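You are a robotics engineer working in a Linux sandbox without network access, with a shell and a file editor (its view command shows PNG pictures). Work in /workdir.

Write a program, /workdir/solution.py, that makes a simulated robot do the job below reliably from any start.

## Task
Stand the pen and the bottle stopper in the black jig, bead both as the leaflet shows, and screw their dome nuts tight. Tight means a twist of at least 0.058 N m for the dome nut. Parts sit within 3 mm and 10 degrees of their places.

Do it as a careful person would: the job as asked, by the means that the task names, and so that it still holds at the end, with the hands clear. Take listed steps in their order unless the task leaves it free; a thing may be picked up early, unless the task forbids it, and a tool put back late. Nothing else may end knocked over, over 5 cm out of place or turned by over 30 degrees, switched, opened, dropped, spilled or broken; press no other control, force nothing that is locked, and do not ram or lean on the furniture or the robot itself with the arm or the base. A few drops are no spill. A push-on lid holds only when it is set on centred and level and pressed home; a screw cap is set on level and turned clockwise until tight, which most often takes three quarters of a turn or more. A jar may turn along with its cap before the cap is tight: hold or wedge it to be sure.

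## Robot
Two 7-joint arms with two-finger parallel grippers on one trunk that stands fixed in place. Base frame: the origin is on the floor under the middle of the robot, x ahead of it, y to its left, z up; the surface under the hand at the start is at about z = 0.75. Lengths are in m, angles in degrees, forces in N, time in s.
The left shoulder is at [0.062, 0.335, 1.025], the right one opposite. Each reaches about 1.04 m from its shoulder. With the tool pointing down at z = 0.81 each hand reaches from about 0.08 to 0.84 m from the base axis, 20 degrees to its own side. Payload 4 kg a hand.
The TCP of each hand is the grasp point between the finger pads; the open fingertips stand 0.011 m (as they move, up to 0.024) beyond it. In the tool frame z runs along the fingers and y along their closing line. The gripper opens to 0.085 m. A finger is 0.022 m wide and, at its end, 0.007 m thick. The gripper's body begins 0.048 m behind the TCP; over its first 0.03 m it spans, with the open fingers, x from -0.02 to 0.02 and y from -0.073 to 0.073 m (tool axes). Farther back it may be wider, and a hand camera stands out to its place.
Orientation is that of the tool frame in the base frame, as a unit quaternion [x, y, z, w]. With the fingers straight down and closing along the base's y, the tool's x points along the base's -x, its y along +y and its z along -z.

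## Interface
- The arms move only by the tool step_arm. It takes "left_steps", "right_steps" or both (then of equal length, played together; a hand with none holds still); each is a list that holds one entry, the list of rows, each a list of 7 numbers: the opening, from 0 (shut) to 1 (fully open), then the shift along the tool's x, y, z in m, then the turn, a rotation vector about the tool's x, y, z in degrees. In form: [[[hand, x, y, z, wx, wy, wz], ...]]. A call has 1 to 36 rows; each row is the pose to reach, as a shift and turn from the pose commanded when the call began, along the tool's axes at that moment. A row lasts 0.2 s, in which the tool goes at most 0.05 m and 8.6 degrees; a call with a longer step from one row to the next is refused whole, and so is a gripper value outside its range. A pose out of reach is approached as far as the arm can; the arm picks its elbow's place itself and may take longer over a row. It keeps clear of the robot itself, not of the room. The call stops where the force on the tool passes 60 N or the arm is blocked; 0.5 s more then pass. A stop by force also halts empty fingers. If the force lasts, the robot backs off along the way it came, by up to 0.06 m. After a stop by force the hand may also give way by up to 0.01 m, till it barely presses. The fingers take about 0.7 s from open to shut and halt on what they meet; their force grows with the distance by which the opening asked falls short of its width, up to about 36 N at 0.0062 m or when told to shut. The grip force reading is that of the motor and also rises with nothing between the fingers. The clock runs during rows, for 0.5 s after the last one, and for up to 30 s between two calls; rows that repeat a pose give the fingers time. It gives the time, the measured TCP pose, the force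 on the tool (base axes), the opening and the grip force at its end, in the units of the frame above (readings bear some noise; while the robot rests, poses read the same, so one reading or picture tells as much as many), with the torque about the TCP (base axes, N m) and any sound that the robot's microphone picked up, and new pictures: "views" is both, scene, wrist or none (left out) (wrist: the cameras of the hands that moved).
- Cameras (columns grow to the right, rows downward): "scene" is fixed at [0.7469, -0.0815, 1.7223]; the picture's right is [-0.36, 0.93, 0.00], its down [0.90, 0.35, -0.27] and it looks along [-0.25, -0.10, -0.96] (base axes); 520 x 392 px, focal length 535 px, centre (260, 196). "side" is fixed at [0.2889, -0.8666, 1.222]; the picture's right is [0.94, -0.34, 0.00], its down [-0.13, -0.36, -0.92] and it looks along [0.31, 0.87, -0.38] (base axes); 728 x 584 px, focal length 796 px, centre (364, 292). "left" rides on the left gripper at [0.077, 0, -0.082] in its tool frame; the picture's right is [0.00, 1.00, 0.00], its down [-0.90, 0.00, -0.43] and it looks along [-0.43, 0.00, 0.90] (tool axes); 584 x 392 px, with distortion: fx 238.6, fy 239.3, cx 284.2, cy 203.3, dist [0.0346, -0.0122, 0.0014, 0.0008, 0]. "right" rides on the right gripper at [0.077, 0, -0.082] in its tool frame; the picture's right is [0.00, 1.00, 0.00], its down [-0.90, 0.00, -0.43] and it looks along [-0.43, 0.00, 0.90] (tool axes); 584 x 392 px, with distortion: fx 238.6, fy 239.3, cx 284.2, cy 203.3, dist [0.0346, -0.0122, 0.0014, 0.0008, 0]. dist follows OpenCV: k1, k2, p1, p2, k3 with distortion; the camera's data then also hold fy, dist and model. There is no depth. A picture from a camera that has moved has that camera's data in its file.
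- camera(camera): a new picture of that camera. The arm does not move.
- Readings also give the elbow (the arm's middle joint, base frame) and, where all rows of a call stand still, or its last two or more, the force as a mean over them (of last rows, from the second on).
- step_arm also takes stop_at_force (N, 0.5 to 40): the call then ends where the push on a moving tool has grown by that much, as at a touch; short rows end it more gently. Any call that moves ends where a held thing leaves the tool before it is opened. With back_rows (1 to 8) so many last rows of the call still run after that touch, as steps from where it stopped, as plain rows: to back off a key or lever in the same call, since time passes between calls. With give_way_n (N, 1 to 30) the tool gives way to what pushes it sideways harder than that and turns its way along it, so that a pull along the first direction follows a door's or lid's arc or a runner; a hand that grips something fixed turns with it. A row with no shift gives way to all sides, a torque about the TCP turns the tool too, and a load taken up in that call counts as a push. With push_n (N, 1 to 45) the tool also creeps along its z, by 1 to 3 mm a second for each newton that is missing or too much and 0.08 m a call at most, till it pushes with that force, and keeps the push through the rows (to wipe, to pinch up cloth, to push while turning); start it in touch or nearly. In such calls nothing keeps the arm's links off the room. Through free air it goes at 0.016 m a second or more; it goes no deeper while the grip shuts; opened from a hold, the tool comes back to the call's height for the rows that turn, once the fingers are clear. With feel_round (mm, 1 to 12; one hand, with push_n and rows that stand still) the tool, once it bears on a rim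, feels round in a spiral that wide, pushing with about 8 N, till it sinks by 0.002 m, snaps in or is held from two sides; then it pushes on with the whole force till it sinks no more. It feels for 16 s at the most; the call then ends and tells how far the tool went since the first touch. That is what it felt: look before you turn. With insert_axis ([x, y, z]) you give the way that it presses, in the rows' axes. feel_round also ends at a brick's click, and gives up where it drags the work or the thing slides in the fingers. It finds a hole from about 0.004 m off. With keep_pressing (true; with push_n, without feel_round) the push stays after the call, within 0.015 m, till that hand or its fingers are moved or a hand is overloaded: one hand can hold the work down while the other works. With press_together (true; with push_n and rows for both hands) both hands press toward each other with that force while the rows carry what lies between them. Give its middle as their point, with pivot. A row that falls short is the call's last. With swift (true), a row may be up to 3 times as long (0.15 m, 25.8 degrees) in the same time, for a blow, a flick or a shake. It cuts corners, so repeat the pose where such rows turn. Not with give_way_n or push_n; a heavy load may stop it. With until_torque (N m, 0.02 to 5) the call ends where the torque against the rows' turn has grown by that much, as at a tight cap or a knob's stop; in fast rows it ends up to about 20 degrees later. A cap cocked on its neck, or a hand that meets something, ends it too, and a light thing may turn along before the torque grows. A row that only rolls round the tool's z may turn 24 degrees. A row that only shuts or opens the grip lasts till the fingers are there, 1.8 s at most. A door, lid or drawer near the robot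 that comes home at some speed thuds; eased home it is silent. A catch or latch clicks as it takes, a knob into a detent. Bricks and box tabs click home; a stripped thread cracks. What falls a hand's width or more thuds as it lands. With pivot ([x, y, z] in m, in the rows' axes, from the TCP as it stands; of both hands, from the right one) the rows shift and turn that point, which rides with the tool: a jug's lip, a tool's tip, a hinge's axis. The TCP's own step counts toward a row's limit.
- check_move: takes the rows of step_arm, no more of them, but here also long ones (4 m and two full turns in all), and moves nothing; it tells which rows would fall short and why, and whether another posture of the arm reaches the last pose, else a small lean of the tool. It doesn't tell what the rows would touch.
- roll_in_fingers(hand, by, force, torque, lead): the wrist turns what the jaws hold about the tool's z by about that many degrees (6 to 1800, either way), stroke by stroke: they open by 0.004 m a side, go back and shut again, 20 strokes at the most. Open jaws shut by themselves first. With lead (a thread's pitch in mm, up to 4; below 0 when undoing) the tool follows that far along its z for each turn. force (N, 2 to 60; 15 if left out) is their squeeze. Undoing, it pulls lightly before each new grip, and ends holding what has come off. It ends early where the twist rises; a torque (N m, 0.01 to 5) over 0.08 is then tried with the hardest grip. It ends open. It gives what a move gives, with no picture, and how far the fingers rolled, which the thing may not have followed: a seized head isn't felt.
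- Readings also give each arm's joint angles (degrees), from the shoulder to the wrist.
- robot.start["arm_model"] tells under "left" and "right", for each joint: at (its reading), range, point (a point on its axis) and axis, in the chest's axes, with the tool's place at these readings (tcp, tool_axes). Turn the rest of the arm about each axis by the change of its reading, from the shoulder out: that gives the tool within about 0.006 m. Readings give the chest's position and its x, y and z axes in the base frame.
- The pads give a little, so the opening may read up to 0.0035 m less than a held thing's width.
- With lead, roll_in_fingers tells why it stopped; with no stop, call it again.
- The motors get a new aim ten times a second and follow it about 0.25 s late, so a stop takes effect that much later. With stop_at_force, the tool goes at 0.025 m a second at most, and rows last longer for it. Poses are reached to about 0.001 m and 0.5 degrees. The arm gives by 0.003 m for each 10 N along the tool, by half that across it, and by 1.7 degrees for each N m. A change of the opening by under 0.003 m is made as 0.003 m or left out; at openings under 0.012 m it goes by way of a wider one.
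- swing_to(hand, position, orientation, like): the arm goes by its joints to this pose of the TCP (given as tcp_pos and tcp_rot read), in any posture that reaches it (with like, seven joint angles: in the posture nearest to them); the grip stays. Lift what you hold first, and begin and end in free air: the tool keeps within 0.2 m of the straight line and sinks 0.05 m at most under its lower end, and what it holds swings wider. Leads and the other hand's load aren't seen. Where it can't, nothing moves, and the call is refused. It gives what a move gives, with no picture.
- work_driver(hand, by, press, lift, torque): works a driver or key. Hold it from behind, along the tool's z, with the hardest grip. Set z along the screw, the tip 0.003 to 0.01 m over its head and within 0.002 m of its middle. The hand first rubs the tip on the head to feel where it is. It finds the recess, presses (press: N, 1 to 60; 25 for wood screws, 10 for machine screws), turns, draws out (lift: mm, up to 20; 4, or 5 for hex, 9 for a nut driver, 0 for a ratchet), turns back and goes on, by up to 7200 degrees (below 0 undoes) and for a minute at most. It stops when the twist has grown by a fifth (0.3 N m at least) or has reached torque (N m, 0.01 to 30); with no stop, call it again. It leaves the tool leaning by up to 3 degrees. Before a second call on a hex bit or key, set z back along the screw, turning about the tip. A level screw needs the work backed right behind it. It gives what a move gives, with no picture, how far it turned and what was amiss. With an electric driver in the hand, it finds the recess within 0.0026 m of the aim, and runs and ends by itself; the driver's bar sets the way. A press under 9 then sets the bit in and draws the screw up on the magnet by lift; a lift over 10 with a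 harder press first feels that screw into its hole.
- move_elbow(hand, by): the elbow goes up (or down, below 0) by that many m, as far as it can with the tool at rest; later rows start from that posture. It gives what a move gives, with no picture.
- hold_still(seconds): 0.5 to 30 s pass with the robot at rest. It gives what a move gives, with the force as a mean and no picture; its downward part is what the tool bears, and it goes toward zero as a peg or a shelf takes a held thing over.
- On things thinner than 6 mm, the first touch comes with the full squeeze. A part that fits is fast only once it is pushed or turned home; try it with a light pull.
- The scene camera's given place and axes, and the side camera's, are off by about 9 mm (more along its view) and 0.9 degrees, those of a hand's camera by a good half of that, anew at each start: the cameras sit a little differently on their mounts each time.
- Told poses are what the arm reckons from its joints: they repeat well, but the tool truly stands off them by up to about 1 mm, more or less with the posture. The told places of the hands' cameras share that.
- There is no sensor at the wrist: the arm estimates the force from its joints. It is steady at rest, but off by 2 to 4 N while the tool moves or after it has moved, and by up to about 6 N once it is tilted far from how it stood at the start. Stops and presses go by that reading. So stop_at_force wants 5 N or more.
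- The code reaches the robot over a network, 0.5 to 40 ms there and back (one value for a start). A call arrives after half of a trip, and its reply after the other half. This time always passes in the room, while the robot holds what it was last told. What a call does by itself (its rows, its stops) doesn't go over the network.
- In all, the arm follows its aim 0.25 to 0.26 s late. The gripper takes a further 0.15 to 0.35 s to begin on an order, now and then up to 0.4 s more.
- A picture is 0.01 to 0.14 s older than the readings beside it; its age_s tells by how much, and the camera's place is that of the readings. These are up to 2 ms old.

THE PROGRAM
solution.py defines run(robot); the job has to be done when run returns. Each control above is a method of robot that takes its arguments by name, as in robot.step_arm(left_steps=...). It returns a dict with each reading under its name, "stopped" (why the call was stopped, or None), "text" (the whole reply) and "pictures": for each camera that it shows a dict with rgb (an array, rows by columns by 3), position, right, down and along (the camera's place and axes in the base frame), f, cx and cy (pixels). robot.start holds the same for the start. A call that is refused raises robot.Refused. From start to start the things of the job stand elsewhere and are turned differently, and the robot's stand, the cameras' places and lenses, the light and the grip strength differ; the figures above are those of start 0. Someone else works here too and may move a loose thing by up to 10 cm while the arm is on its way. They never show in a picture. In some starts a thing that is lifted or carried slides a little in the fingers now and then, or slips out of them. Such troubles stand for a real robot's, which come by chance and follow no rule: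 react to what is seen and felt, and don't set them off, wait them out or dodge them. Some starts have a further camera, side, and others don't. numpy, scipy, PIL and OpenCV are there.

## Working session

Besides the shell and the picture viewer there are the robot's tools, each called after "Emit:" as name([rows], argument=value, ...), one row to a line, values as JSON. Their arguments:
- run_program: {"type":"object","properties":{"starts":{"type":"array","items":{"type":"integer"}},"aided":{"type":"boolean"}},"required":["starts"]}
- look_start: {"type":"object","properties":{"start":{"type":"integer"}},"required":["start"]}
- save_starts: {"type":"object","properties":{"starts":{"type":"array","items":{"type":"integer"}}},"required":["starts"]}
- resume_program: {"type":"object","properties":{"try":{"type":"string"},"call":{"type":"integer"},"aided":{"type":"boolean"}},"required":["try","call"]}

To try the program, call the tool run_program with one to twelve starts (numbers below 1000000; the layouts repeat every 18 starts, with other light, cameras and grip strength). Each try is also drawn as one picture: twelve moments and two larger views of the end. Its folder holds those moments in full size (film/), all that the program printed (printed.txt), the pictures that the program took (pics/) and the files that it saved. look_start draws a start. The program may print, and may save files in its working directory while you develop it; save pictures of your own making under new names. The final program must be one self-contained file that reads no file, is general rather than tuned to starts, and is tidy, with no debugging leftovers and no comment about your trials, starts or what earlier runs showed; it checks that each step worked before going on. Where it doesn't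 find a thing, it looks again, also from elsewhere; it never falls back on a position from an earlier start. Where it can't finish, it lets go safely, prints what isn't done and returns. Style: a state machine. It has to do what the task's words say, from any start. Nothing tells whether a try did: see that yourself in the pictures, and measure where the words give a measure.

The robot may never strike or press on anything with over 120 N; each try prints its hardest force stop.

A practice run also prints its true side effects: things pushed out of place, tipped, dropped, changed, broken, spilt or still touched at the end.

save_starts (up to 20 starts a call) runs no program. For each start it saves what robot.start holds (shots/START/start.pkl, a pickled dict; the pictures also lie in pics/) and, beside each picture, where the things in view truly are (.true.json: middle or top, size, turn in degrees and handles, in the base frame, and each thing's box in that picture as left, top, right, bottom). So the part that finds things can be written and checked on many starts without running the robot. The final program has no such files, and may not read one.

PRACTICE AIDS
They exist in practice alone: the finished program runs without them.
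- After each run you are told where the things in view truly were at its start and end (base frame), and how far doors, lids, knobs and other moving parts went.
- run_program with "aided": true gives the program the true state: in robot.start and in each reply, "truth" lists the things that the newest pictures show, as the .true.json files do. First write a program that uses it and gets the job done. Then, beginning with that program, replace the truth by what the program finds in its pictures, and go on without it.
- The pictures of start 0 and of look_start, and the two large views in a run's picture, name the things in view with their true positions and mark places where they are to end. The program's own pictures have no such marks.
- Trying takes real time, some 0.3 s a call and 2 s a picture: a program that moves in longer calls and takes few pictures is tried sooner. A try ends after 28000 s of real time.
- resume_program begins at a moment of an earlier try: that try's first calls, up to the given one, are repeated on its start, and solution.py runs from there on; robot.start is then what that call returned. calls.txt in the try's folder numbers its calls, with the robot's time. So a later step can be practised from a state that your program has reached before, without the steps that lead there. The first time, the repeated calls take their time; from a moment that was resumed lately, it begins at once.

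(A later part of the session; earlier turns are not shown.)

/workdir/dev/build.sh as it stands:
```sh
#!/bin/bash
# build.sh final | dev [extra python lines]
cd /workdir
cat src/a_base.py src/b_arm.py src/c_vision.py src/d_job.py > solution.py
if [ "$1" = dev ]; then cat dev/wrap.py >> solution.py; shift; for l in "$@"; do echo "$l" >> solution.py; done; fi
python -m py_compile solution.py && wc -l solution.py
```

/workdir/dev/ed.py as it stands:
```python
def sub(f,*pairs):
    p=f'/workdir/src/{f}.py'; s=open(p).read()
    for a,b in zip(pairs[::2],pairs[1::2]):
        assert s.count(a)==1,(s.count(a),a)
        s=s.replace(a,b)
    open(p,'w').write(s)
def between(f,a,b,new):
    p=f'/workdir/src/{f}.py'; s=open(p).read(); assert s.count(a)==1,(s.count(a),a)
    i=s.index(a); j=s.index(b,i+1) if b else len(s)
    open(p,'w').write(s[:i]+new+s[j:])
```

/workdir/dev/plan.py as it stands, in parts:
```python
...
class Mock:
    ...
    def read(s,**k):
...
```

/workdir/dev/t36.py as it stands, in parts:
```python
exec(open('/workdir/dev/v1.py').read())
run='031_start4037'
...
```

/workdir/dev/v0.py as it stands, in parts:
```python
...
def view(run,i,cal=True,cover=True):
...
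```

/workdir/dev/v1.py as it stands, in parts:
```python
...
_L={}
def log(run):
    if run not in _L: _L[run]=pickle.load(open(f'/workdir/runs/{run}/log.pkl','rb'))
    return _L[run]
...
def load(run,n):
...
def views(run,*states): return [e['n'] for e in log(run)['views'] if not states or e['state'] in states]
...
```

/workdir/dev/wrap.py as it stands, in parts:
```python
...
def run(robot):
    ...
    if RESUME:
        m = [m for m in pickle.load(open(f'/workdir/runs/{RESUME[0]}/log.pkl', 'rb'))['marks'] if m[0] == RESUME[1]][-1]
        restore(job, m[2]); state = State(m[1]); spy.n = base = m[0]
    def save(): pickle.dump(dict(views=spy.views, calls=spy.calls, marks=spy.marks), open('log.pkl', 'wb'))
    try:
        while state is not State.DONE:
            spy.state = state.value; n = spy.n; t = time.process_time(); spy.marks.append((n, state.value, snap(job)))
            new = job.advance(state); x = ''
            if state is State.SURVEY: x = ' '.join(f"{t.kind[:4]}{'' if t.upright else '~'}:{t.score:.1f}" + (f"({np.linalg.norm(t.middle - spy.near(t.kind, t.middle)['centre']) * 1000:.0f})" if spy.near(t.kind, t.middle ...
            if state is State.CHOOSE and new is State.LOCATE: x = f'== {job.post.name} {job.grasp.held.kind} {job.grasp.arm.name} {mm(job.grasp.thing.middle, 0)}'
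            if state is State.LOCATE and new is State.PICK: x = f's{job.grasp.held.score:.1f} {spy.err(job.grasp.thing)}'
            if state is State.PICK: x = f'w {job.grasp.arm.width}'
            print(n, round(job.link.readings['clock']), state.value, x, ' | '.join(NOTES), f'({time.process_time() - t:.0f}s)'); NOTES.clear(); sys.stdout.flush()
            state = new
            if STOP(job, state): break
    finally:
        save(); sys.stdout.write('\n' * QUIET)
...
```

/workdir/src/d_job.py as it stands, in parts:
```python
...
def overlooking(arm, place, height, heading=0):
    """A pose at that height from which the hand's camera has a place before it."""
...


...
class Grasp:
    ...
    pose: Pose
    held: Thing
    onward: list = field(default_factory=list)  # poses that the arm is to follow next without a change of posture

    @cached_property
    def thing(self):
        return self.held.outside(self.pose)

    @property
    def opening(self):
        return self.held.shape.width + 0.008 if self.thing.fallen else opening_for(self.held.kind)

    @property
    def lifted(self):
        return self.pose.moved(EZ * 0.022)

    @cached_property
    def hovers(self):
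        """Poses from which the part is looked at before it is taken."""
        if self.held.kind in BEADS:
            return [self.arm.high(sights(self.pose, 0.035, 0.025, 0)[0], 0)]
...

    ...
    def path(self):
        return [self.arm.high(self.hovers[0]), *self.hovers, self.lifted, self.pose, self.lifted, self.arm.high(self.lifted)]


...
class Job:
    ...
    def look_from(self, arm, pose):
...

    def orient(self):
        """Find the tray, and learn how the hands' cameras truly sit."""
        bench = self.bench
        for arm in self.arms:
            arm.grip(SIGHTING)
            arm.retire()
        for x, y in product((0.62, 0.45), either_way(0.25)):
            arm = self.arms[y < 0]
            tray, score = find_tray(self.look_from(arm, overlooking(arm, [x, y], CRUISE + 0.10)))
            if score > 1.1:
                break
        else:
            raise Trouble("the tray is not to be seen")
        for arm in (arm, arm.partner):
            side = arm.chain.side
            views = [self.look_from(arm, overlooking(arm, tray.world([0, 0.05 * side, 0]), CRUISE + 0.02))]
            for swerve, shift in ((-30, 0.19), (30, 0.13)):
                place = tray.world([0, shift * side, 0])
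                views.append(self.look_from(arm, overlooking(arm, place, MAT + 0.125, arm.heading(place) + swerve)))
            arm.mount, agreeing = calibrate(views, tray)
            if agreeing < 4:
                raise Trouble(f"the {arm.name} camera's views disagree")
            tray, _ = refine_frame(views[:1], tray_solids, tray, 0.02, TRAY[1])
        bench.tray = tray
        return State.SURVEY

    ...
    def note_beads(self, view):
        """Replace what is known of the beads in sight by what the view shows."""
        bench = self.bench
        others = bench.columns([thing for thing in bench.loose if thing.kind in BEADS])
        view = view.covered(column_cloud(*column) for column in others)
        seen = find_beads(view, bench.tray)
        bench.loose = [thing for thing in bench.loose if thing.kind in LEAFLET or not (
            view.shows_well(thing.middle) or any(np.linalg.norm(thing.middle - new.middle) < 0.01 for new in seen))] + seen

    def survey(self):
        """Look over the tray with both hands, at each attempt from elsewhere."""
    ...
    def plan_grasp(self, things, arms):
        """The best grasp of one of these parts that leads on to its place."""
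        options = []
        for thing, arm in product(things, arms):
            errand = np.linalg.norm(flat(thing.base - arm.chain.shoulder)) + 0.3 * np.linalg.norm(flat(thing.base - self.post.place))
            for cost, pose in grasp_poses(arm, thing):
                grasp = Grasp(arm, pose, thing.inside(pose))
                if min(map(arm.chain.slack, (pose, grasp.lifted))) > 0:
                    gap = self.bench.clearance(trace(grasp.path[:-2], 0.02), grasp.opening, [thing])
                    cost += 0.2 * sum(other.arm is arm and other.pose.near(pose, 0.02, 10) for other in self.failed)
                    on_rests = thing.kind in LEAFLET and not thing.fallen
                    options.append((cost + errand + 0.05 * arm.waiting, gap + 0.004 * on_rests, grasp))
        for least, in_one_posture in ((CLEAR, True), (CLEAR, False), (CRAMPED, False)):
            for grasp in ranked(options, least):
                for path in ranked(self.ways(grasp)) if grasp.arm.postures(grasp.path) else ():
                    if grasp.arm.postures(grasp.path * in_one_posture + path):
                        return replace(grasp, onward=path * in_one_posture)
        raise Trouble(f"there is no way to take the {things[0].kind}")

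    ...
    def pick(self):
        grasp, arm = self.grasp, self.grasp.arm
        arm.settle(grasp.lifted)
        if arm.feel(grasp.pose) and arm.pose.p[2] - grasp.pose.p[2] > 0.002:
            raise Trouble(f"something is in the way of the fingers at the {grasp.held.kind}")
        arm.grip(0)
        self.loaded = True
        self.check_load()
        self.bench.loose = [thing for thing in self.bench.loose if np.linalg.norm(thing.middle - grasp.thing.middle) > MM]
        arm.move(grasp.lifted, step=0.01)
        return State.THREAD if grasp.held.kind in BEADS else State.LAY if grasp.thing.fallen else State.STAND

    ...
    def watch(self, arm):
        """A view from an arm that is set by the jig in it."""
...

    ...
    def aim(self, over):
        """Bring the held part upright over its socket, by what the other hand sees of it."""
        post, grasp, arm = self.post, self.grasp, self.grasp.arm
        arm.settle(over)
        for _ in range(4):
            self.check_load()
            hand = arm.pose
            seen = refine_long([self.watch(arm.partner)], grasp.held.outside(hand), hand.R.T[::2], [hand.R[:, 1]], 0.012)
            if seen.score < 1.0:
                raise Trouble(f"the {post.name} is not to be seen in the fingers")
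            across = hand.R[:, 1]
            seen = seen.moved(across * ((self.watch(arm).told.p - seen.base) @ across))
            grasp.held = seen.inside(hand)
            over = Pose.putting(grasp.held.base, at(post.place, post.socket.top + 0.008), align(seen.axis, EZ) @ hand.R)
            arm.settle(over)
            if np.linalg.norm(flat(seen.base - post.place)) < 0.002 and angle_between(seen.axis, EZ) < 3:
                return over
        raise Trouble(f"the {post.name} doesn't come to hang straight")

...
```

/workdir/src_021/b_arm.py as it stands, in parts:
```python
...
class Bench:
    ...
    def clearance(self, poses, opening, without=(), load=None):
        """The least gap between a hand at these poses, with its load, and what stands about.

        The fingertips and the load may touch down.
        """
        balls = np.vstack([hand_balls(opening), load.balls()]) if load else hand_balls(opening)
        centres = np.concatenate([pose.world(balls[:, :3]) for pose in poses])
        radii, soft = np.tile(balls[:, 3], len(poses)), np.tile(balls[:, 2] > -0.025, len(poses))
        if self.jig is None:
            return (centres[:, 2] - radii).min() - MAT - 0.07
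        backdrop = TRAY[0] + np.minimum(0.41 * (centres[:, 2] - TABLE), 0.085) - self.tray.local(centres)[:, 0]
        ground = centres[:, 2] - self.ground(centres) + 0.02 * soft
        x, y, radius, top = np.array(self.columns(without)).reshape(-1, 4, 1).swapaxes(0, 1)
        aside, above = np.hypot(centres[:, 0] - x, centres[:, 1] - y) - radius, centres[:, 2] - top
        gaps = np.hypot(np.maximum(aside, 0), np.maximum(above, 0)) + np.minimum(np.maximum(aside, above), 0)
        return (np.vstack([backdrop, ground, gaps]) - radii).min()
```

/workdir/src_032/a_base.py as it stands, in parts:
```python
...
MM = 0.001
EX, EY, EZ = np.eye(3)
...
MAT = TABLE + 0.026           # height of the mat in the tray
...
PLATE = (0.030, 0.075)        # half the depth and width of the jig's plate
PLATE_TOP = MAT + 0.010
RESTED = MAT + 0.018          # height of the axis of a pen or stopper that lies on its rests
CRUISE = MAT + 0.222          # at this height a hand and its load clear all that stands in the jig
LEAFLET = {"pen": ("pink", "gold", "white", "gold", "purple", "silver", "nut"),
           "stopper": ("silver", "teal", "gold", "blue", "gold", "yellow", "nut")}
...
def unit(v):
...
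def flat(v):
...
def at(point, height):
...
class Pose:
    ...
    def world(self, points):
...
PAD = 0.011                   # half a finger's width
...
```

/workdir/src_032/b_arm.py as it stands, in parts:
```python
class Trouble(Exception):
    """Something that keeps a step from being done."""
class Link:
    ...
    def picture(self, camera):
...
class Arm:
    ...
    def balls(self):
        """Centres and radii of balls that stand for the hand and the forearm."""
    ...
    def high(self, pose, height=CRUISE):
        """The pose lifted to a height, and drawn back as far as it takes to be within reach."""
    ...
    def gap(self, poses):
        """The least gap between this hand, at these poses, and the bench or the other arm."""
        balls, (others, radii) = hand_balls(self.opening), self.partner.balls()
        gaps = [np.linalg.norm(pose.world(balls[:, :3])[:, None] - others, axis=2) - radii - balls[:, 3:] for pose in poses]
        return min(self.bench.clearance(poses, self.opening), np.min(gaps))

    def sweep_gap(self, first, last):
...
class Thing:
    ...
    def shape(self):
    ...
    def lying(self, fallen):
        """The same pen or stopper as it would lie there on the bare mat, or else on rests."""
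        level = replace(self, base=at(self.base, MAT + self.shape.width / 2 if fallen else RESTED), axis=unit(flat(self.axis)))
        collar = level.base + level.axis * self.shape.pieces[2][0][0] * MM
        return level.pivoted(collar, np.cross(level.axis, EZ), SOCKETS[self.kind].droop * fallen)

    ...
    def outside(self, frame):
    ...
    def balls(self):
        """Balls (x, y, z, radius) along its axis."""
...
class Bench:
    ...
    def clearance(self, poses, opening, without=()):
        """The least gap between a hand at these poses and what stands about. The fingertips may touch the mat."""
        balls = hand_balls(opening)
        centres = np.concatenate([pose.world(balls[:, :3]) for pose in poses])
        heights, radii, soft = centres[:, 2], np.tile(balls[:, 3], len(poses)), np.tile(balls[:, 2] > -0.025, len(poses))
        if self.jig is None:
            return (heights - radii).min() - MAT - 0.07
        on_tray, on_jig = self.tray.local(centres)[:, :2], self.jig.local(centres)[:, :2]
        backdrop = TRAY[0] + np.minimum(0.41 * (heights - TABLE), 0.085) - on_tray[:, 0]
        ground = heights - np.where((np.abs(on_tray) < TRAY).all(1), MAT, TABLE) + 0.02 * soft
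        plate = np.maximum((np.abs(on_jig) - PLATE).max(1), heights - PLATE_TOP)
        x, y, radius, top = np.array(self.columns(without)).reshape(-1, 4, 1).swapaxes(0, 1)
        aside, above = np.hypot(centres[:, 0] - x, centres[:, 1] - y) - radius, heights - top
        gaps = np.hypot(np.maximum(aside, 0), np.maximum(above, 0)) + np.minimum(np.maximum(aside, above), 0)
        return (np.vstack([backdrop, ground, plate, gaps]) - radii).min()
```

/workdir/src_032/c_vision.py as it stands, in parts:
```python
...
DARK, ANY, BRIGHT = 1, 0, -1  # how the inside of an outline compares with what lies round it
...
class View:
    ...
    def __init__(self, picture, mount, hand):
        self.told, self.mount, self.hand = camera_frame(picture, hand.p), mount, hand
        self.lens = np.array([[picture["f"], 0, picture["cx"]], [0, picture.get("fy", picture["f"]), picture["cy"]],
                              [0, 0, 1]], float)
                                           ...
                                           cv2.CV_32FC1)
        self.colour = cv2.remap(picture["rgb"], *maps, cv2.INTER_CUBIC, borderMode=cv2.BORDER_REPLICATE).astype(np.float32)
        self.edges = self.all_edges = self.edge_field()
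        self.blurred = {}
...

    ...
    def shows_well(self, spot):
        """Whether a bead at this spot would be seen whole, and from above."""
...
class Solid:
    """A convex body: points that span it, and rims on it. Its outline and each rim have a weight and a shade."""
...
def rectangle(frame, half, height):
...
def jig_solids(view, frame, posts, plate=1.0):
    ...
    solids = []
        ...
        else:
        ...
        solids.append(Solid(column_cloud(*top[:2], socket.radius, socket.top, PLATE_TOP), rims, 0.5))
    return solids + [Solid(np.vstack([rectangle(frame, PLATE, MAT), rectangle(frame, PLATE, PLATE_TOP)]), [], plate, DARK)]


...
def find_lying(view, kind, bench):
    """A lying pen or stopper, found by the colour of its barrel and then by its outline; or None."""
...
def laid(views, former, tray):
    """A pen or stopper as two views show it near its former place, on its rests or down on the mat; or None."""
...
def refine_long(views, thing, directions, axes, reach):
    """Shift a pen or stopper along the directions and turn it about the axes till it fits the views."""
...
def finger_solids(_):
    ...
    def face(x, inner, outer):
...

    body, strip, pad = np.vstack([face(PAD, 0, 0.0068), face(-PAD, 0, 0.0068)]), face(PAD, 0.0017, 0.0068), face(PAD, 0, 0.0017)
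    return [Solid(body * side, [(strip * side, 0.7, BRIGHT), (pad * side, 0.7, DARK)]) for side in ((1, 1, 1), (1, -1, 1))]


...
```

```bash
cd /workdir && python - <<'E'
exec(open('dev/ed.py').read())
sub('b_arm','''    @property
    def upright(self):
        return self.axis[2] > 0.95

''','',
'''        gaps = [np.linalg.norm(pose.world(balls[:, :3])[:, None] - others, axis=2) - radii - balls[:, 3:] for pose in poses]
''','''        gaps = [np.linalg.norm(pose.world(balls[:, :3])[:, None] - others, axis=2) - radii - balls[:, 3:]
                for pose in poses]
''',
'''        level = replace(self, base=at(self.base, MAT + self.shape.width / 2 if fallen else RESTED), axis=unit(flat(self.axis)))
''','''        height = MAT + self.shape.width / 2 if fallen else RESTED
        level = replace(self, base=at(self.base, height), axis=unit(flat(self.axis)))
''',
'''        heights, radii, soft = centres[:, 2], np.tile(balls[:, 3], len(poses)), np.tile(balls[:, 2] > -0.025, len(poses))
''','''        radii, soft = np.tile(balls[:, 3], len(poses)), np.tile(balls[:, 2] > -0.025, len(poses))
        heights = centres[:, 2]
''')
sub('c_vision','''        self.colour = cv2.remap(picture["rgb"], *maps, cv2.INTER_CUBIC, borderMode=cv2.BORDER_REPLICATE).astype(np.float32)
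''','''        self.colour = np.float32(cv2.remap(picture["rgb"], *maps, cv2.INTER_CUBIC, borderMode=cv2.BORDER_REPLICATE))
''',
'''    return solids + [Solid(np.vstack([rectangle(frame, PLATE, MAT), rectangle(frame, PLATE, PLATE_TOP)]), [], plate, DARK)]
''','''    corners = np.vstack([rectangle(frame, PLATE, height) for height in (MAT, PLATE_TOP)])
    return solids + [Solid(corners, [], plate, DARK)]
''',
'''    body, strip, pad = np.vstack([face(PAD, 0, 0.0068), face(-PAD, 0, 0.0068)]), face(PAD, 0.0017, 0.0068), face(PAD, 0, 0.0017)
    return [Solid(body * side, [(strip * side, 0.7, BRIGHT), (pad * side, 0.7, DARK)]) for side in ((1, 1, 1), (1, -1, 1))]
''','''    body = np.vstack([face(PAD, 0, 0.0068), face(-PAD, 0, 0.0068)])
    strip, pad = face(PAD, 0.0017, 0.0068), face(PAD, 0, 0.0017)
    return [Solid(body * side, [(strip * side, 0.7, BRIGHT), (pad * side, 0.7, DARK)])
            for side in ((1, 1, 1), (1, -1, 1))]
''')
sub('d_job','''        return [self.arm.high(self.hovers[0]), *self.hovers, self.lifted, self.pose, self.lifted, self.arm.high(self.lifted)]
''','''        high, lifted = self.arm.high, self.lifted
        return [high(self.hovers[0]), *self.hovers, lifted, self.pose, lifted, high(lifted)]
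''',
'''            view.shows_well(thing.middle) or any(np.linalg.norm(thing.middle - new.middle) < 0.01 for new in seen))] + seen
''','''            view.shows_well(thing.middle) or any(np.linalg.norm(thing.middle - new.middle) < 0.01 for new in seen))]
        bench.loose += seen
''',
'''            side = arm.chain.side
            views.append(self.look_from(arm, overlooking(arm, bench.tray.world([x, y * side, 0]), CRUISE, -swerve * side)))
''','''            place = bench.tray.world([x, y * arm.chain.side, 0])
            views.append(self.look_from(arm, overlooking(arm, place, CRUISE, -swerve * arm.chain.side)))
''',
'''            errand = np.linalg.norm(flat(thing.base - arm.chain.shoulder)) + 0.3 * np.linalg.norm(flat(thing.base - self.post.place))
''','''            errand = sum(weight * np.linalg.norm(flat(thing.base - end))
                         for weight, end in ((1, arm.chain.shoulder), (0.3, self.post.place)))
''',
'''        self.bench.loose = [thing for thing in self.bench.loose if np.linalg.norm(thing.middle - grasp.thing.middle) > MM]
''','''        self.bench.loose = [thing for thing in self.bench.loose
                            if np.linalg.norm(thing.middle - grasp.thing.middle) > MM]
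''',
'''            seen = refine_long([self.watch(arm.partner)], grasp.held.outside(hand), hand.R.T[::2], [hand.R[:, 1]], 0.012)
            if seen.score < 1.0:
                raise Trouble(f"the {post.name} is not to be seen in the fingers")
            across = hand.R[:, 1]
''','''            across = hand.R[:, 1]
            seen = refine_long([self.watch(arm.partner)], grasp.held.outside(hand), hand.R.T[::2], [across], 0.012)
            if seen.score < 1.0:
                raise Trouble(f"the {post.name} is not to be seen in the fingers")
''')
s=open('dev/wrap.py').read().replace("{'' if t.upright else '~'}","{'~' * t.fallen}"); open('dev/wrap.py','w').write(s)
E
dev/build.sh final; awk 'length>120{print FILENAME": "FNR": "length}' src/*.py; tail -5 dev/plan.py | cut -c1-200; python dev/plan.py 0 8 17 | cut -c1-200; diff src_032/d_job.py src/d_job.py | head -60
```

```text
1822 solution.py
    print(n,'t',round(m.t),'swings',sw0,m.swings-sw0,"margin",round(m.minm),"gap",round(m.g,3),f'{time.time()-t0:.0f}s\n   ','\n    '.join(out[:2]),out[2:])
if __name__=='__main__':
  for n in map(int,sys.argv[1:]):
    try: dry(n,len(sys.argv)==2)
    except Exception as e: import traceback; print(n,traceback.format_exc()[-1100:])
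0 t 402 swings 16 28 margin 8 gap 0.015 19s
    pen r roll 6 tilt 35 gap 8 hd 20 one True loadgap 0 watch -70 0.14 og 52
    stopper r roll 9 tilt 36 gap 10 hd -7 one True loadgap 0 watch -97 0.14 og 48 ['T r lean 0.0 hold -30', 'T r lean 0.0 hold -10']
8 t 420 swings 16 34 margin 15 gap 0.03 19s
    pen r roll 6 tilt 35 gap 8 hd 43 one True loadgap 0 watch -47 0.14 og 52
    stopper r roll 12 tilt 46 gap 11 hd 37 one True loadgap 0 watch -53 0.14 og 46 ['T l lean 1.5 hold 20', 'T r lean 4.5 hold -10']
17 t 409 swings 16 32 margin 13 gap 0.013 18s
    pen r roll 9 tilt 36 gap 6 hd 46 one True loadgap 0 watch -44 0.14 og 52
    stopper r roll 12 tilt 46 gap 11 hd 40 one True loadgap 0 watch -50 0.14 og 46 ['T l lean 0.0 hold 20', 'T l lean 2.5 hold 30']
80c80,81
<         return [self.arm.high(self.hovers[0]), *self.hovers, self.lifted, self.pose, self.lifted, self.arm.high(self.lifted)]
---
>         high, lifted = self.arm.high, self.lifted
>         return [high(self.hovers[0]), *self.hovers, lifted, self.pose, lifted, high(lifted)]
285c286,287
<             view.shows_well(thing.middle) or any(np.linalg.norm(thing.middle - new.middle) < 0.01 for new in seen))] + seen
---
>             view.shows_well(thing.middle) or any(np.linalg.norm(thing.middle - new.middle) < 0.01 for new in seen))]
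>         bench.loose += seen
292,293c294,295
<             side = arm.chain.side
<             views.append(self.look_from(arm, overlooking(arm, bench.tray.world([x, y * side, 0]), CRUISE, -swerve * side)))
---
>             place = bench.tray.world([x, y * arm.chain.side, 0])
>             views.append(self.look_from(arm, overlooking(arm, place, CRUISE, -swerve * arm.chain.side)))
337c339,340
<             errand = np.linalg.norm(flat(thing.base - arm.chain.shoulder)) + 0.3 * np.linalg.norm(flat(thing.base - self.post.place))
---
>             errand = sum(weight * np.linalg.norm(flat(thing.base - end))
>                          for weight, end in ((1, arm.chain.shoulder), (0.3, self.post.place)))
390c393,394
<         self.bench.loose = [thing for thing in self.bench.loose if np.linalg.norm(thing.middle - grasp.thing.middle) > MM]
---
>         self.bench.loose = [thing for thing in self.bench.loose
>                             if np.linalg.norm(thing.middle - grasp.thing.middle) > MM]
444c448,449
<             seen = refine_long([self.watch(arm.partner)], grasp.held.outside(hand), hand.R.T[::2], [hand.R[:, 1]], 0.012)
---
>             across = hand.R[:, 1]
>             seen = refine_long([self.watch(arm.partner)], grasp.held.outside(hand), hand.R.T[::2], [across], 0.012)
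447d451
<             across = hand.R[:, 1]
```

```bash
cd /workdir && cat > dev/t37.py <<'E'
exec(open('/workdir/dev/v1.py').read())
import glob
for d in sorted(glob.glob('/workdir/runs/029_*'))+sorted(glob.glob('/workdir/runs/026_*')):
    run=d.split('/')[-1]
    if not os.path.exists(d+'/log.pkl'): print(run,'no log'); continue
    try:
        ns=views(run,'survey')[:2]; vs=[load(run,n)[0] for n in ns]
        L=views(run,'locate'); _,j=load(run,L[0]); b=j.bench; old={t.kind:t for t in b.loose if t.kind in LEAFLET}; b.rested={}; out=[]
        for k in LEAFLET:
            t=max(filter(None,(find_lying(v,k,b) for v in vs)),key=lambda t:t.score,default=None)
            out.append(f'{k} s{t.score:.1f} d{np.linalg.norm(t.middle-old[k].middle)*1000:.1f} f{int(t.fallen)}')
        for pair in (L[:2],L[2:4]):
            w=[load(run,n) for n in pair]; former=w[0][1].grasp.held.outside(w[0][1].grasp.pose)
            if former.kind in LEAFLET:
                t=laid([x[0] for x in w],former,b.tray); o=refine_long([x[0] for x in w],former.lying(True),[EX,EY],[EZ],0.009)
                out.append(f'laid {t.kind} s{t.score:.1f}/{o.score:.1f} d{np.linalg.norm(t.middle-former.middle)*1000:.1f} f{int(t.fallen)}')
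        print(run,' | '.join(out),flush=True)
    except Exception as e: print(run,repr(e))
    _L.clear()
E
python dev/t37.py
```

```text
029_start1009 pen s2.3 d0.0 f0 | stopper s1.9 d0.0 f0 | laid pen s1.9/1.5 d1.4 f0 | laid stopper s2.0/1.5 d1.9 f0
029_start10094 pen s3.2 d0.0 f0 | stopper s2.5 d0.0 f0 | laid pen s2.7/1.8 d1.5 f0 | laid stopper s1.9/1.4 d0.3 f0
029_start11104 pen s2.9 d0.0 f0 | stopper s2.1 d0.0 f0 | laid pen s2.5/1.7 d1.7 f0 | laid stopper s2.3/1.8 d0.7 f0
029_start12113 pen s2.8 d0.0 f0 | stopper s2.0 d0.0 f0 | laid pen s2.6/1.8 d2.2 f0 | laid stopper s1.9/1.4 d1.6 f0
029_start2018 pen s3.2 d0.0 f0 | stopper s2.2 d1.8 f0 | laid pen s2.5/1.7 d1.0 f0 | laid stopper s2.1/1.6 d0.9 f0
029_start3028 pen s3.0 d0.0 f0 | stopper s2.2 d0.1 f0 | laid pen s2.5/1.6 d0.2 f0 | laid stopper s1.9/1.4 d0.7 f0
029_start4037 pen s3.0 d0.0 f0 | stopper s2.0 d0.3 f0 | laid pen s2.2/1.5 d1.0 f0 | laid stopper s2.0/1.4 d1.1 f0
029_start5047 pen s3.4 d0.0 f0 | stopper s2.5 d1.6 f0 | laid pen s2.4/1.7 d0.4 f0 | laid stopper s2.2/1.7 d0.6 f0
029_start6056 pen s3.1 d0.0 f0 | stopper s2.2 d0.0 f0 | laid pen s2.9/2.1 d2.2 f0 | laid stopper s2.0/1.4 d1.0 f0
029_start7066 pen s2.8 d0.0 f0 | stopper s2.3 d0.0 f0 | laid pen s2.4/1.6 d0.9 f0 | laid stopper s2.1/1.6 d0.7 f0
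029_start8075 pen s2.9 d0.0 f0 | stopper s2.3 d0.0 f0 | laid pen s2.5/1.7 d0.9 f0 | laid stopper s2.0/1.4 d2.9 f0
029_start9085 pen s2.9 d0.0 f0 | stopper s2.2 d0.0 f0 | laid pen s2.5/1.7 d1.3 f0 | laid stopper s2.0/1.4 d1.7 f0
026_start108 pen s3.3 d0.0 f0 | stopper s2.5 d0.0 f0 | laid pen s2.5/1.7 d1.8 f0 | laid stopper s2.1/1.6 d2.8 f0
026_start219 pen s3.1 d0.0 f0 | stopper s2.4 d0.0 f0 | laid pen s2.0/1.3 d0.6 f0 | laid stopper s1.6/1.2 d1.9 f0
026_start330 pen s3.2 d0.0 f0 | stopper s2.4 d0.0 f0 | laid pen s2.4/1.7 d0.3 f0 | laid stopper s1.8/1.4 d0.3 f0
026_start441 pen s3.1 d0.0 f0 | stopper s2.2 d0.0 f0 | laid pen s2.3/1.5 d0.8 f0 | laid stopper s1.8/1.4 d0.7 f0
026_start552 pen s2.9 d0.0 f0 | stopper s2.1 d0.0 f0 | laid pen s1.8/1.5 d1.6 f0 | laid stopper s1.9/1.4 d2.6 f0
026_start663 pen s3.2 d0.0 f0 | stopper s2.5 d0.0 f0 | laid pen s2.1/1.4 d0.3 f0 | laid stopper s1.7/1.2 d1.1 f0
```

```bash
cd /workdir && dev/build.sh final && md5sum solution.py && cp -r src src_033 && cp solution.py solution_final_033.py && python -c "print([(n,n%18) for n in (20017,31412,47773,52306,68391,79940,123457,234580,345687,456780,567902,678905)])"
```

```text
1822 solution.py
e8ea81f74afb62b192e43b5c64a04497  solution.py
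[(20017, 1), (31412, 2), (47773, 1), (52306, 16), (68391, 9), (79940, 2), (123457, 13), (234580, 4), (345687, 15), (456780, 12), (567902, 2), (678905, 17)]
```

Emit:
run_program(starts=[20017,31412,47774,52306,68391,79943])

```text
start 20017: the program ran to its end; ended at 1131 s after 410 calls; force stops 0; side effects: none; picture: runs/033_start20017/film.png
truly, at the start (base frame, m): pen blank middle [0.676, 0.035, 0.794], turned 0.0 degrees; round pink bead middle [0.57, -0.105, 0.783], turned -90.0 degrees; gold spacer middle [0.666, 0.165, 0.78], turned -90.0 degrees; faceted white bead middle [0.595, 0.22, 0.783], turned -90.0 degrees; gold spacer middle [0.547, -0.16, 0.78], turned -90.0 degrees; round purple bead middle [0.643, 0.22, 0.783], turned -90.0 degrees; silver spacer middle [0.522, -0.105, 0.78], turned -90.0 degrees; bottle stopper middle [0.512, 0.022, 0.794], turned -177.0 degrees; silver spacer middle [0.57, 0.165, 0.78], turned -90.0 degrees; round teal bead middle [0.522, 0.165, 0.783], turned -90.0 degrees; gold spacer middle [0.595, -0.16, 0.78], turned -90.0 degrees; faceted blue bead middle [0.618, 0.165, 0.783], turned -90.0 degrees; gold spacer middle [0.643, -0.16, 0.78], turned -90.0 degrees; round yellow bead middle [0.618, -0.105, 0.783], turned -90.0 degrees; dome nut middle [0.547, 0.22, 0.784], turned -90.0 degrees; dome nut middle [0.666, -0.105, 0.784], turned -90.0 degrees
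truly, at the end (base frame, m): pen blank middle [0.596, 0.071, 0.866], turned 43.0 degrees; round pink bead middle [0.597, 0.071, 0.878], turned -71.0 degrees; gold spacer middle [0.595, -0.012, 0.897], turned -116.0 degrees; faceted white bead middle [0.597, 0.072, 0.901], turned -100.0 degrees; gold spacer middle [0.597, 0.071, 0.89], turned -71.0 degrees; round purple bead middle [0.597, 0.072, 0.923], turned -102.0 degrees; silver spacer middle [0.595, -0.013, 0.852], turned -84.0 degrees; bottle stopper middle [0.595, -0.013, 0.856], turned 12.0 degrees; silver spacer middle [0.597, 0.072, 0.935], turned -90.0 degrees; round teal bead middle [0.595, -0.013, 0.863], turned -122.0 degrees; gold spacer middle [0.595, -0.013, 0.875], turned -79.0 degrees; faceted blue bead middle [0.595, -0.013, 0.886], turned -115.0 degrees; gold spacer middle [0.597, 0.072, 0.912], turned -76.0 degrees; round yellow bead middle [0.595, -0.013, 0.908], turned -83.0 degrees; dome nut middle [0.598, 0.072, 0.947], turned -118.0 degrees; dome nut middle [0.595, -0.013, 0.924], turned -96.0 degrees
The pen is beaded and its nut is tight.
The stopper is beaded and its nut is tight.

start 31412: the program ran to its end; ended at 1124 s after 412 calls; force stops 0; side effects: none; picture: runs/033_start31412/film.png
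truly, at the start (base frame, m): pen blank middle [0.676, -0.065, 0.794], turned 0.0 degrees; round pink bead middle [0.57, -0.205, 0.783], turned -90.0 degrees; gold spacer middle [0.666, 0.065, 0.78], turned -90.0 degrees; faceted white bead middle [0.595, 0.12, 0.783], turned -90.0 degrees; gold spacer middle [0.547, -0.26, 0.78], turned -90.0 degrees; round purple bead middle [0.643, 0.12, 0.783], turned -90.0 degrees; silver spacer middle [0.522, -0.205, 0.78], turned -90.0 degrees; bottle stopper middle [0.512, -0.078, 0.794], turned -177.0 degrees; silver spacer middle [0.57, 0.065, 0.78], turned -90.0 degrees; round teal bead middle [0.522, 0.065, 0.783], turned -90.0 degrees; gold spacer middle [0.595, -0.26, 0.78], turned -90.0 degrees; faceted blue bead middle [0.618, 0.065, 0.783], turned -90.0 degrees; gold spacer middle [0.643, -0.26, 0.78], turned -90.0 degrees; round yellow bead middle [0.618, -0.205, 0.783], turned -90.0 degrees; dome nut middle [0.547, 0.12, 0.784], turned -90.0 degrees; dome nut middle [0.666, -0.205, 0.784], turned -90.0 degrees
truly, at the end (base frame, m): pen blank middle [0.596, -0.029, 0.866], turned 30.0 degrees; round pink bead middle [0.596, -0.029, 0.878], turned -80.0 degrees; gold spacer middle [0.595, -0.113, 0.897], turned -110.0 degrees; faceted white bead middle [0.596, -0.03, 0.901], turned -93.0 degrees; gold spacer middle [0.596, -0.029, 0.89], turned -74.0 degrees; round purple bead middle [0.597, -0.029, 0.923], turned -96.0 degrees; silver spacer middle [0.595, -0.113, 0.852], turned -92.0 degrees; bottle stopper middle [0.595, -0.113, 0.856], turned 20.0 degrees; silver spacer middle [0.597, -0.029, 0.935], turned -100.0 degrees; round teal bead middle [0.595, -0.114, 0.863], turned -111.0 degrees; gold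 spacer middle [0.595, -0.114, 0.875], turned -92.0 degrees; faceted blue bead middle [0.595, -0.114, 0.886], turned -107.0 degrees; gold spacer middle [0.596, -0.029, 0.912], turned -55.0 degrees; round yellow bead middle [0.595, -0.113, 0.908], turned -87.0 degrees; dome nut middle [0.597, -0.029, 0.947], turned -116.0 degrees; dome nut middle [0.595, -0.113, 0.924], turned -99.0 degrees
The pen is beaded and its nut is tight.
The stopper is beaded and its nut is tight.

start 47774: the program ran to its end; ended at 1142 s after 415 calls; force stops 0; side effects: none; picture: runs/033_start47774/film.png
truly, at the start (base frame, m): pen blank middle [0.676, -0.065, 0.794], turned 0.0 degrees; round pink bead middle [0.57, -0.205, 0.783], turned -90.0 degrees; gold spacer middle [0.666, 0.065, 0.78], turned -90.0 degrees; faceted white bead middle [0.595, 0.12, 0.783], turned -90.0 degrees; gold spacer middle [0.547, -0.26, 0.78], turned -90.0 degrees; round purple bead middle [0.643, 0.12, 0.783], turned -90.0 degrees; silver spacer middle [0.522, -0.205, 0.78], turned -90.0 degrees; bottle stopper middle [0.512, -0.078, 0.794], turned -177.0 degrees; silver spacer middle [0.57, 0.065, 0.78], turned -90.0 degrees; round teal bead middle [0.522, 0.065, 0.783], turned -90.0 degrees; gold spacer middle [0.595, -0.26, 0.78], turned -90.0 degrees; faceted blue bead middle [0.618, 0.065, 0.783], turned -90.0 degrees; gold spacer middle [0.643, -0.26, 0.78], turned -90.0 degrees; round yellow bead middle [0.618, -0.205, 0.783], turned -90.0 degrees; dome nut middle [0.547, 0.12, 0.784], turned -90.0 degrees; dome nut middle [0.666, -0.205, 0.784], turned -90.0 degrees
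truly, at the end (base frame, m): pen blank middle [0.595, -0.029, 0.866], turned 27.0 degrees; round pink bead middle [0.594, -0.03, 0.878], turned -90.0 degrees; gold spacer middle [0.595, -0.113, 0.897], turned -107.0 degrees; faceted white bead middle [0.594, -0.03, 0.901], turned -105.0 degrees; gold spacer middle [0.595, -0.03, 0.89], turned -43.0 degrees; round purple bead middle [0.595, -0.029, 0.923], turned -120.0 degrees; silver spacer middle [0.595, -0.113, 0.852], turned -91.0 degrees; bottle stopper middle [0.595, -0.113, 0.856], turned 19.0 degrees; silver spacer middle [0.595, -0.029, 0.935], turned -126.0 degrees; round teal bead middle [0.595, -0.113, 0.863], turned -111.0 degrees; gold spacer middle [0.595, -0.112, 0.875], turned -78.0 degrees; faceted blue bead middle [0.595, -0.113, 0.886], turned -108.0 degrees; gold spacer middle [0.595, -0.029, 0.912], turned -77.0 degrees; round yellow bead middle [0.595, -0.113, 0.908], turned -83.0 degrees; dome nut middle [0.595, -0.113, 0.924], turned -147.0 degrees; dome nut middle [0.595, -0.029, 0.947], turned -95.0 degrees
choose: no nut is to be seen
The pen is beaded and its nut is tight.
The stopper is beaded and its nut is tight.

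start 52306: the program ran to its end; ended at 1153 s after 435 calls; force stops 0; side effects: none; picture: runs/033_start52306/film.png
truly, at the start (base frame, m): pen blank middle [0.676, -0.065, 0.794], turned 0.0 degrees; round pink bead middle [0.57, -0.205, 0.783], turned -90.0 degrees; gold spacer middle [0.666, 0.065, 0.78], turned -90.0 degrees; faceted white bead middle [0.595, 0.12, 0.783], turned -90.0 degrees; gold spacer middle [0.547, -0.26, 0.78], turned -90.0 degrees; round purple bead middle [0.643, 0.12, 0.783], turned -90.0 degrees; silver spacer middle [0.522, -0.205, 0.78], turned -90.0 degrees; bottle stopper middle [0.512, -0.078, 0.794], turned -177.0 degrees; silver spacer middle [0.57, 0.065, 0.78], turned -90.0 degrees; round teal bead middle [0.522, 0.065, 0.783], turned -90.0 degrees; gold spacer middle [0.595, -0.26, 0.78], turned -90.0 degrees; faceted blue bead middle [0.618, 0.065, 0.783], turned -90.0 degrees; gold spacer middle [0.643, -0.26, 0.78], turned -90.0 degrees; round yellow bead middle [0.618, -0.205, 0.783], turned -90.0 degrees; dome nut middle [0.547, 0.12, 0.784], turned -90.0 degrees; dome nut middle [0.666, -0.205, 0.784], turned -90.0 degrees
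truly, at the end (base frame, m): pen blank middle [0.596, -0.027, 0.866], turned 19.0 degrees; round pink bead middle [0.596, -0.027, 0.878], turned -81.0 degrees; gold spacer middle [0.595, -0.112, 0.897], turned -107.0 degrees; faceted white bead middle [0.595, -0.028, 0.901], turned -67.0 degrees; gold spacer middle [0.596, -0.028, 0.89], turned -76.0 degrees; round purple bead middle [0.596, -0.028, 0.923], turned -107.0 degrees; silver spacer middle [0.596, -0.112, 0.852], turned -92.0 degrees; bottle stopper middle [0.595, -0.112, 0.856], turned 16.0 degrees; silver spacer middle [0.596, -0.028, 0.935], turned -108.0 degrees; round teal bead middle [0.596, -0.112, 0.863], turned -111.0 degrees; gold spacer middle [0.596, -0.112, 0.875], turned -76.0 degrees; faceted blue bead middle [0.595, -0.112, 0.886], turned -106.0 degrees; gold spacer middle [0.595, -0.028, 0.912], turned -72.0 degrees; round yellow bead middle [0.595, -0.112, 0.908], turned -81.0 degrees; dome nut middle [0.595, -0.112, 0.924], turned -145.0 degrees; dome nut middle [0.596, -0.028, 0.947], turned -94.0 degrees
choose: no white is to be seen
choose: no nut is to be seen
The pen is beaded and its nut is tight.
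The stopper is beaded and its nut is tight.

start 68391: the program ran to its end; ended at 1132 s after 420 calls; force stops 0; side effects: none; picture: runs/033_start68391/film.png
truly, at the start (base frame, m): pen blank middle [0.676, -0.115, 0.794], turned 0.0 degrees; round pink bead middle [0.57, -0.255, 0.783], turned -90.0 degrees; gold spacer middle [0.666, 0.015, 0.78], turned -90.0 degrees; faceted white bead middle [0.595, 0.07, 0.783], turned -90.0 degrees; gold spacer middle [0.547, -0.31, 0.78], turned -90.0 degrees; round purple bead middle [0.643, 0.07, 0.783], turned -90.0 degrees; silver spacer middle [0.522, -0.255, 0.78], turned -90.0 degrees; bottle stopper middle [0.512, -0.128, 0.794], turned -177.0 degrees; silver spacer middle [0.57, 0.015, 0.78], turned -90.0 degrees; round teal bead middle [0.522, 0.015, 0.783], turned -90.0 degrees; gold spacer middle [0.595, -0.31, 0.78], turned -90.0 degrees; faceted blue bead middle [0.618, 0.015, 0.783], turned -90.0 degrees; gold spacer middle [0.643, -0.31, 0.78], turned -90.0 degrees; round yellow bead middle [0.618, -0.255, 0.783], turned -90.0 degrees; dome nut middle [0.547, 0.07, 0.784], turned -90.0 degrees; dome nut middle [0.666, -0.255, 0.784], turned -90.0 degrees
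truly, at the end (base frame, m): pen blank middle [0.594, -0.079, 0.866], turned 47.0 degrees; round pink bead middle [0.594, -0.079, 0.878], turned -79.0 degrees; gold spacer middle [0.594, -0.079, 0.912], turned -87.0 degrees; faceted white bead middle [0.594, -0.079, 0.901], turned -101.0 degrees; gold spacer middle [0.594, -0.079, 0.89], turned -67.0 degrees; round purple bead middle [0.594, -0.079, 0.923], turned -101.0 degrees; silver spacer middle [0.595, -0.163, 0.852], turned -83.0 degrees; bottle stopper middle [0.595, -0.163, 0.856], turned 10.0 degrees; silver spacer middle [0.594, -0.079, 0.935], turned -74.0 degrees; round teal bead middle [0.595, -0.162, 0.863], turned -109.0 degrees; gold spacer middle [0.595, -0.162, 0.897], turned -82.0 degrees; faceted blue bead middle [0.594, -0.162, 0.886], turned -104.0 degrees; gold spacer middle [0.595, -0.162, 0.875], turned -75.0 degrees; round yellow bead middle [0.594, -0.162, 0.908], turned -81.0 degrees; dome nut middle [0.594, -0.079, 0.947], turned -116.0 degrees; dome nut middle [0.595, -0.163, 0.924], turned -107.0 degrees
choose: no gold is to be seen
The pen is beaded and its nut is tight.
The stopper is beaded and its nut is tight.

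start 79943: the program ran to its end; ended at 1145 s after 409 calls; force stops 0; side effects: none; picture: runs/033_start79943/film.png
truly, at the start (base frame, m): pen blank middle [0.726, -0.065, 0.794], turned 0.0 degrees; round pink bead middle [0.62, -0.205, 0.783], turned -90.0 degrees; gold spacer middle [0.716, 0.065, 0.78], turned -90.0 degrees; faceted white bead middle [0.645, 0.12, 0.783], turned -90.0 degrees; gold spacer middle [0.597, -0.26, 0.78], turned -90.0 degrees; round purple bead middle [0.693, 0.12, 0.783], turned -90.0 degrees; silver spacer middle [0.572, -0.205, 0.78], turned -90.0 degrees; bottle stopper middle [0.562, -0.078, 0.794], turned -177.0 degrees; silver spacer middle [0.62, 0.065, 0.78], turned -90.0 degrees; round teal bead middle [0.572, 0.065, 0.783], turned -90.0 degrees; gold spacer middle [0.645, -0.26, 0.78], turned -90.0 degrees; faceted blue bead middle [0.668, 0.065, 0.783], turned -90.0 degrees; gold spacer middle [0.693, -0.26, 0.78], turned -90.0 degrees; round yellow bead middle [0.668, -0.205, 0.783], turned -90.0 degrees; dome nut middle [0.597, 0.12, 0.784], turned -90.0 degrees; dome nut middle [0.716, -0.205, 0.784], turned -90.0 degrees
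truly, at the end (base frame, m): pen blank middle [0.646, -0.028, 0.866], turned 47.0 degrees; round pink bead middle [0.646, -0.028, 0.878], turned -76.0 degrees; gold spacer middle [0.646, -0.112, 0.897], turned -106.0 degrees; faceted white bead middle [0.647, -0.028, 0.901], turned -100.0 degrees; gold spacer middle [0.646, -0.028, 0.89], turned -68.0 degrees; round purple bead middle [0.647, -0.028, 0.923], turned -103.0 degrees; silver spacer middle [0.647, -0.028, 0.935], turned -78.0 degrees; bottle stopper middle [0.646, -0.112, 0.856], turned 16.0 degrees; silver spacer middle [0.646, -0.112, 0.852], turned -126.0 degrees; round teal bead middle [0.646, -0.112, 0.863], turned -121.0 degrees; gold spacer middle [0.646, -0.111, 0.875], turned -77.0 degrees; faceted blue bead middle [0.646, -0.112, 0.886], turned -114.0 degrees; gold spacer middle [0.647, -0.028, 0.912], turned -68.0 degrees; round yellow bead middle [0.646, -0.112, 0.908], turned -82.0 degrees; dome nut middle [0.647, -0.028, 0.947], turned -115.0 degrees; dome nut middle [0.646, -0.112, 0.924], turned -98.0 degrees
The pen is beaded and its nut is tight.
The stopper is beaded and its nut is tight.
```

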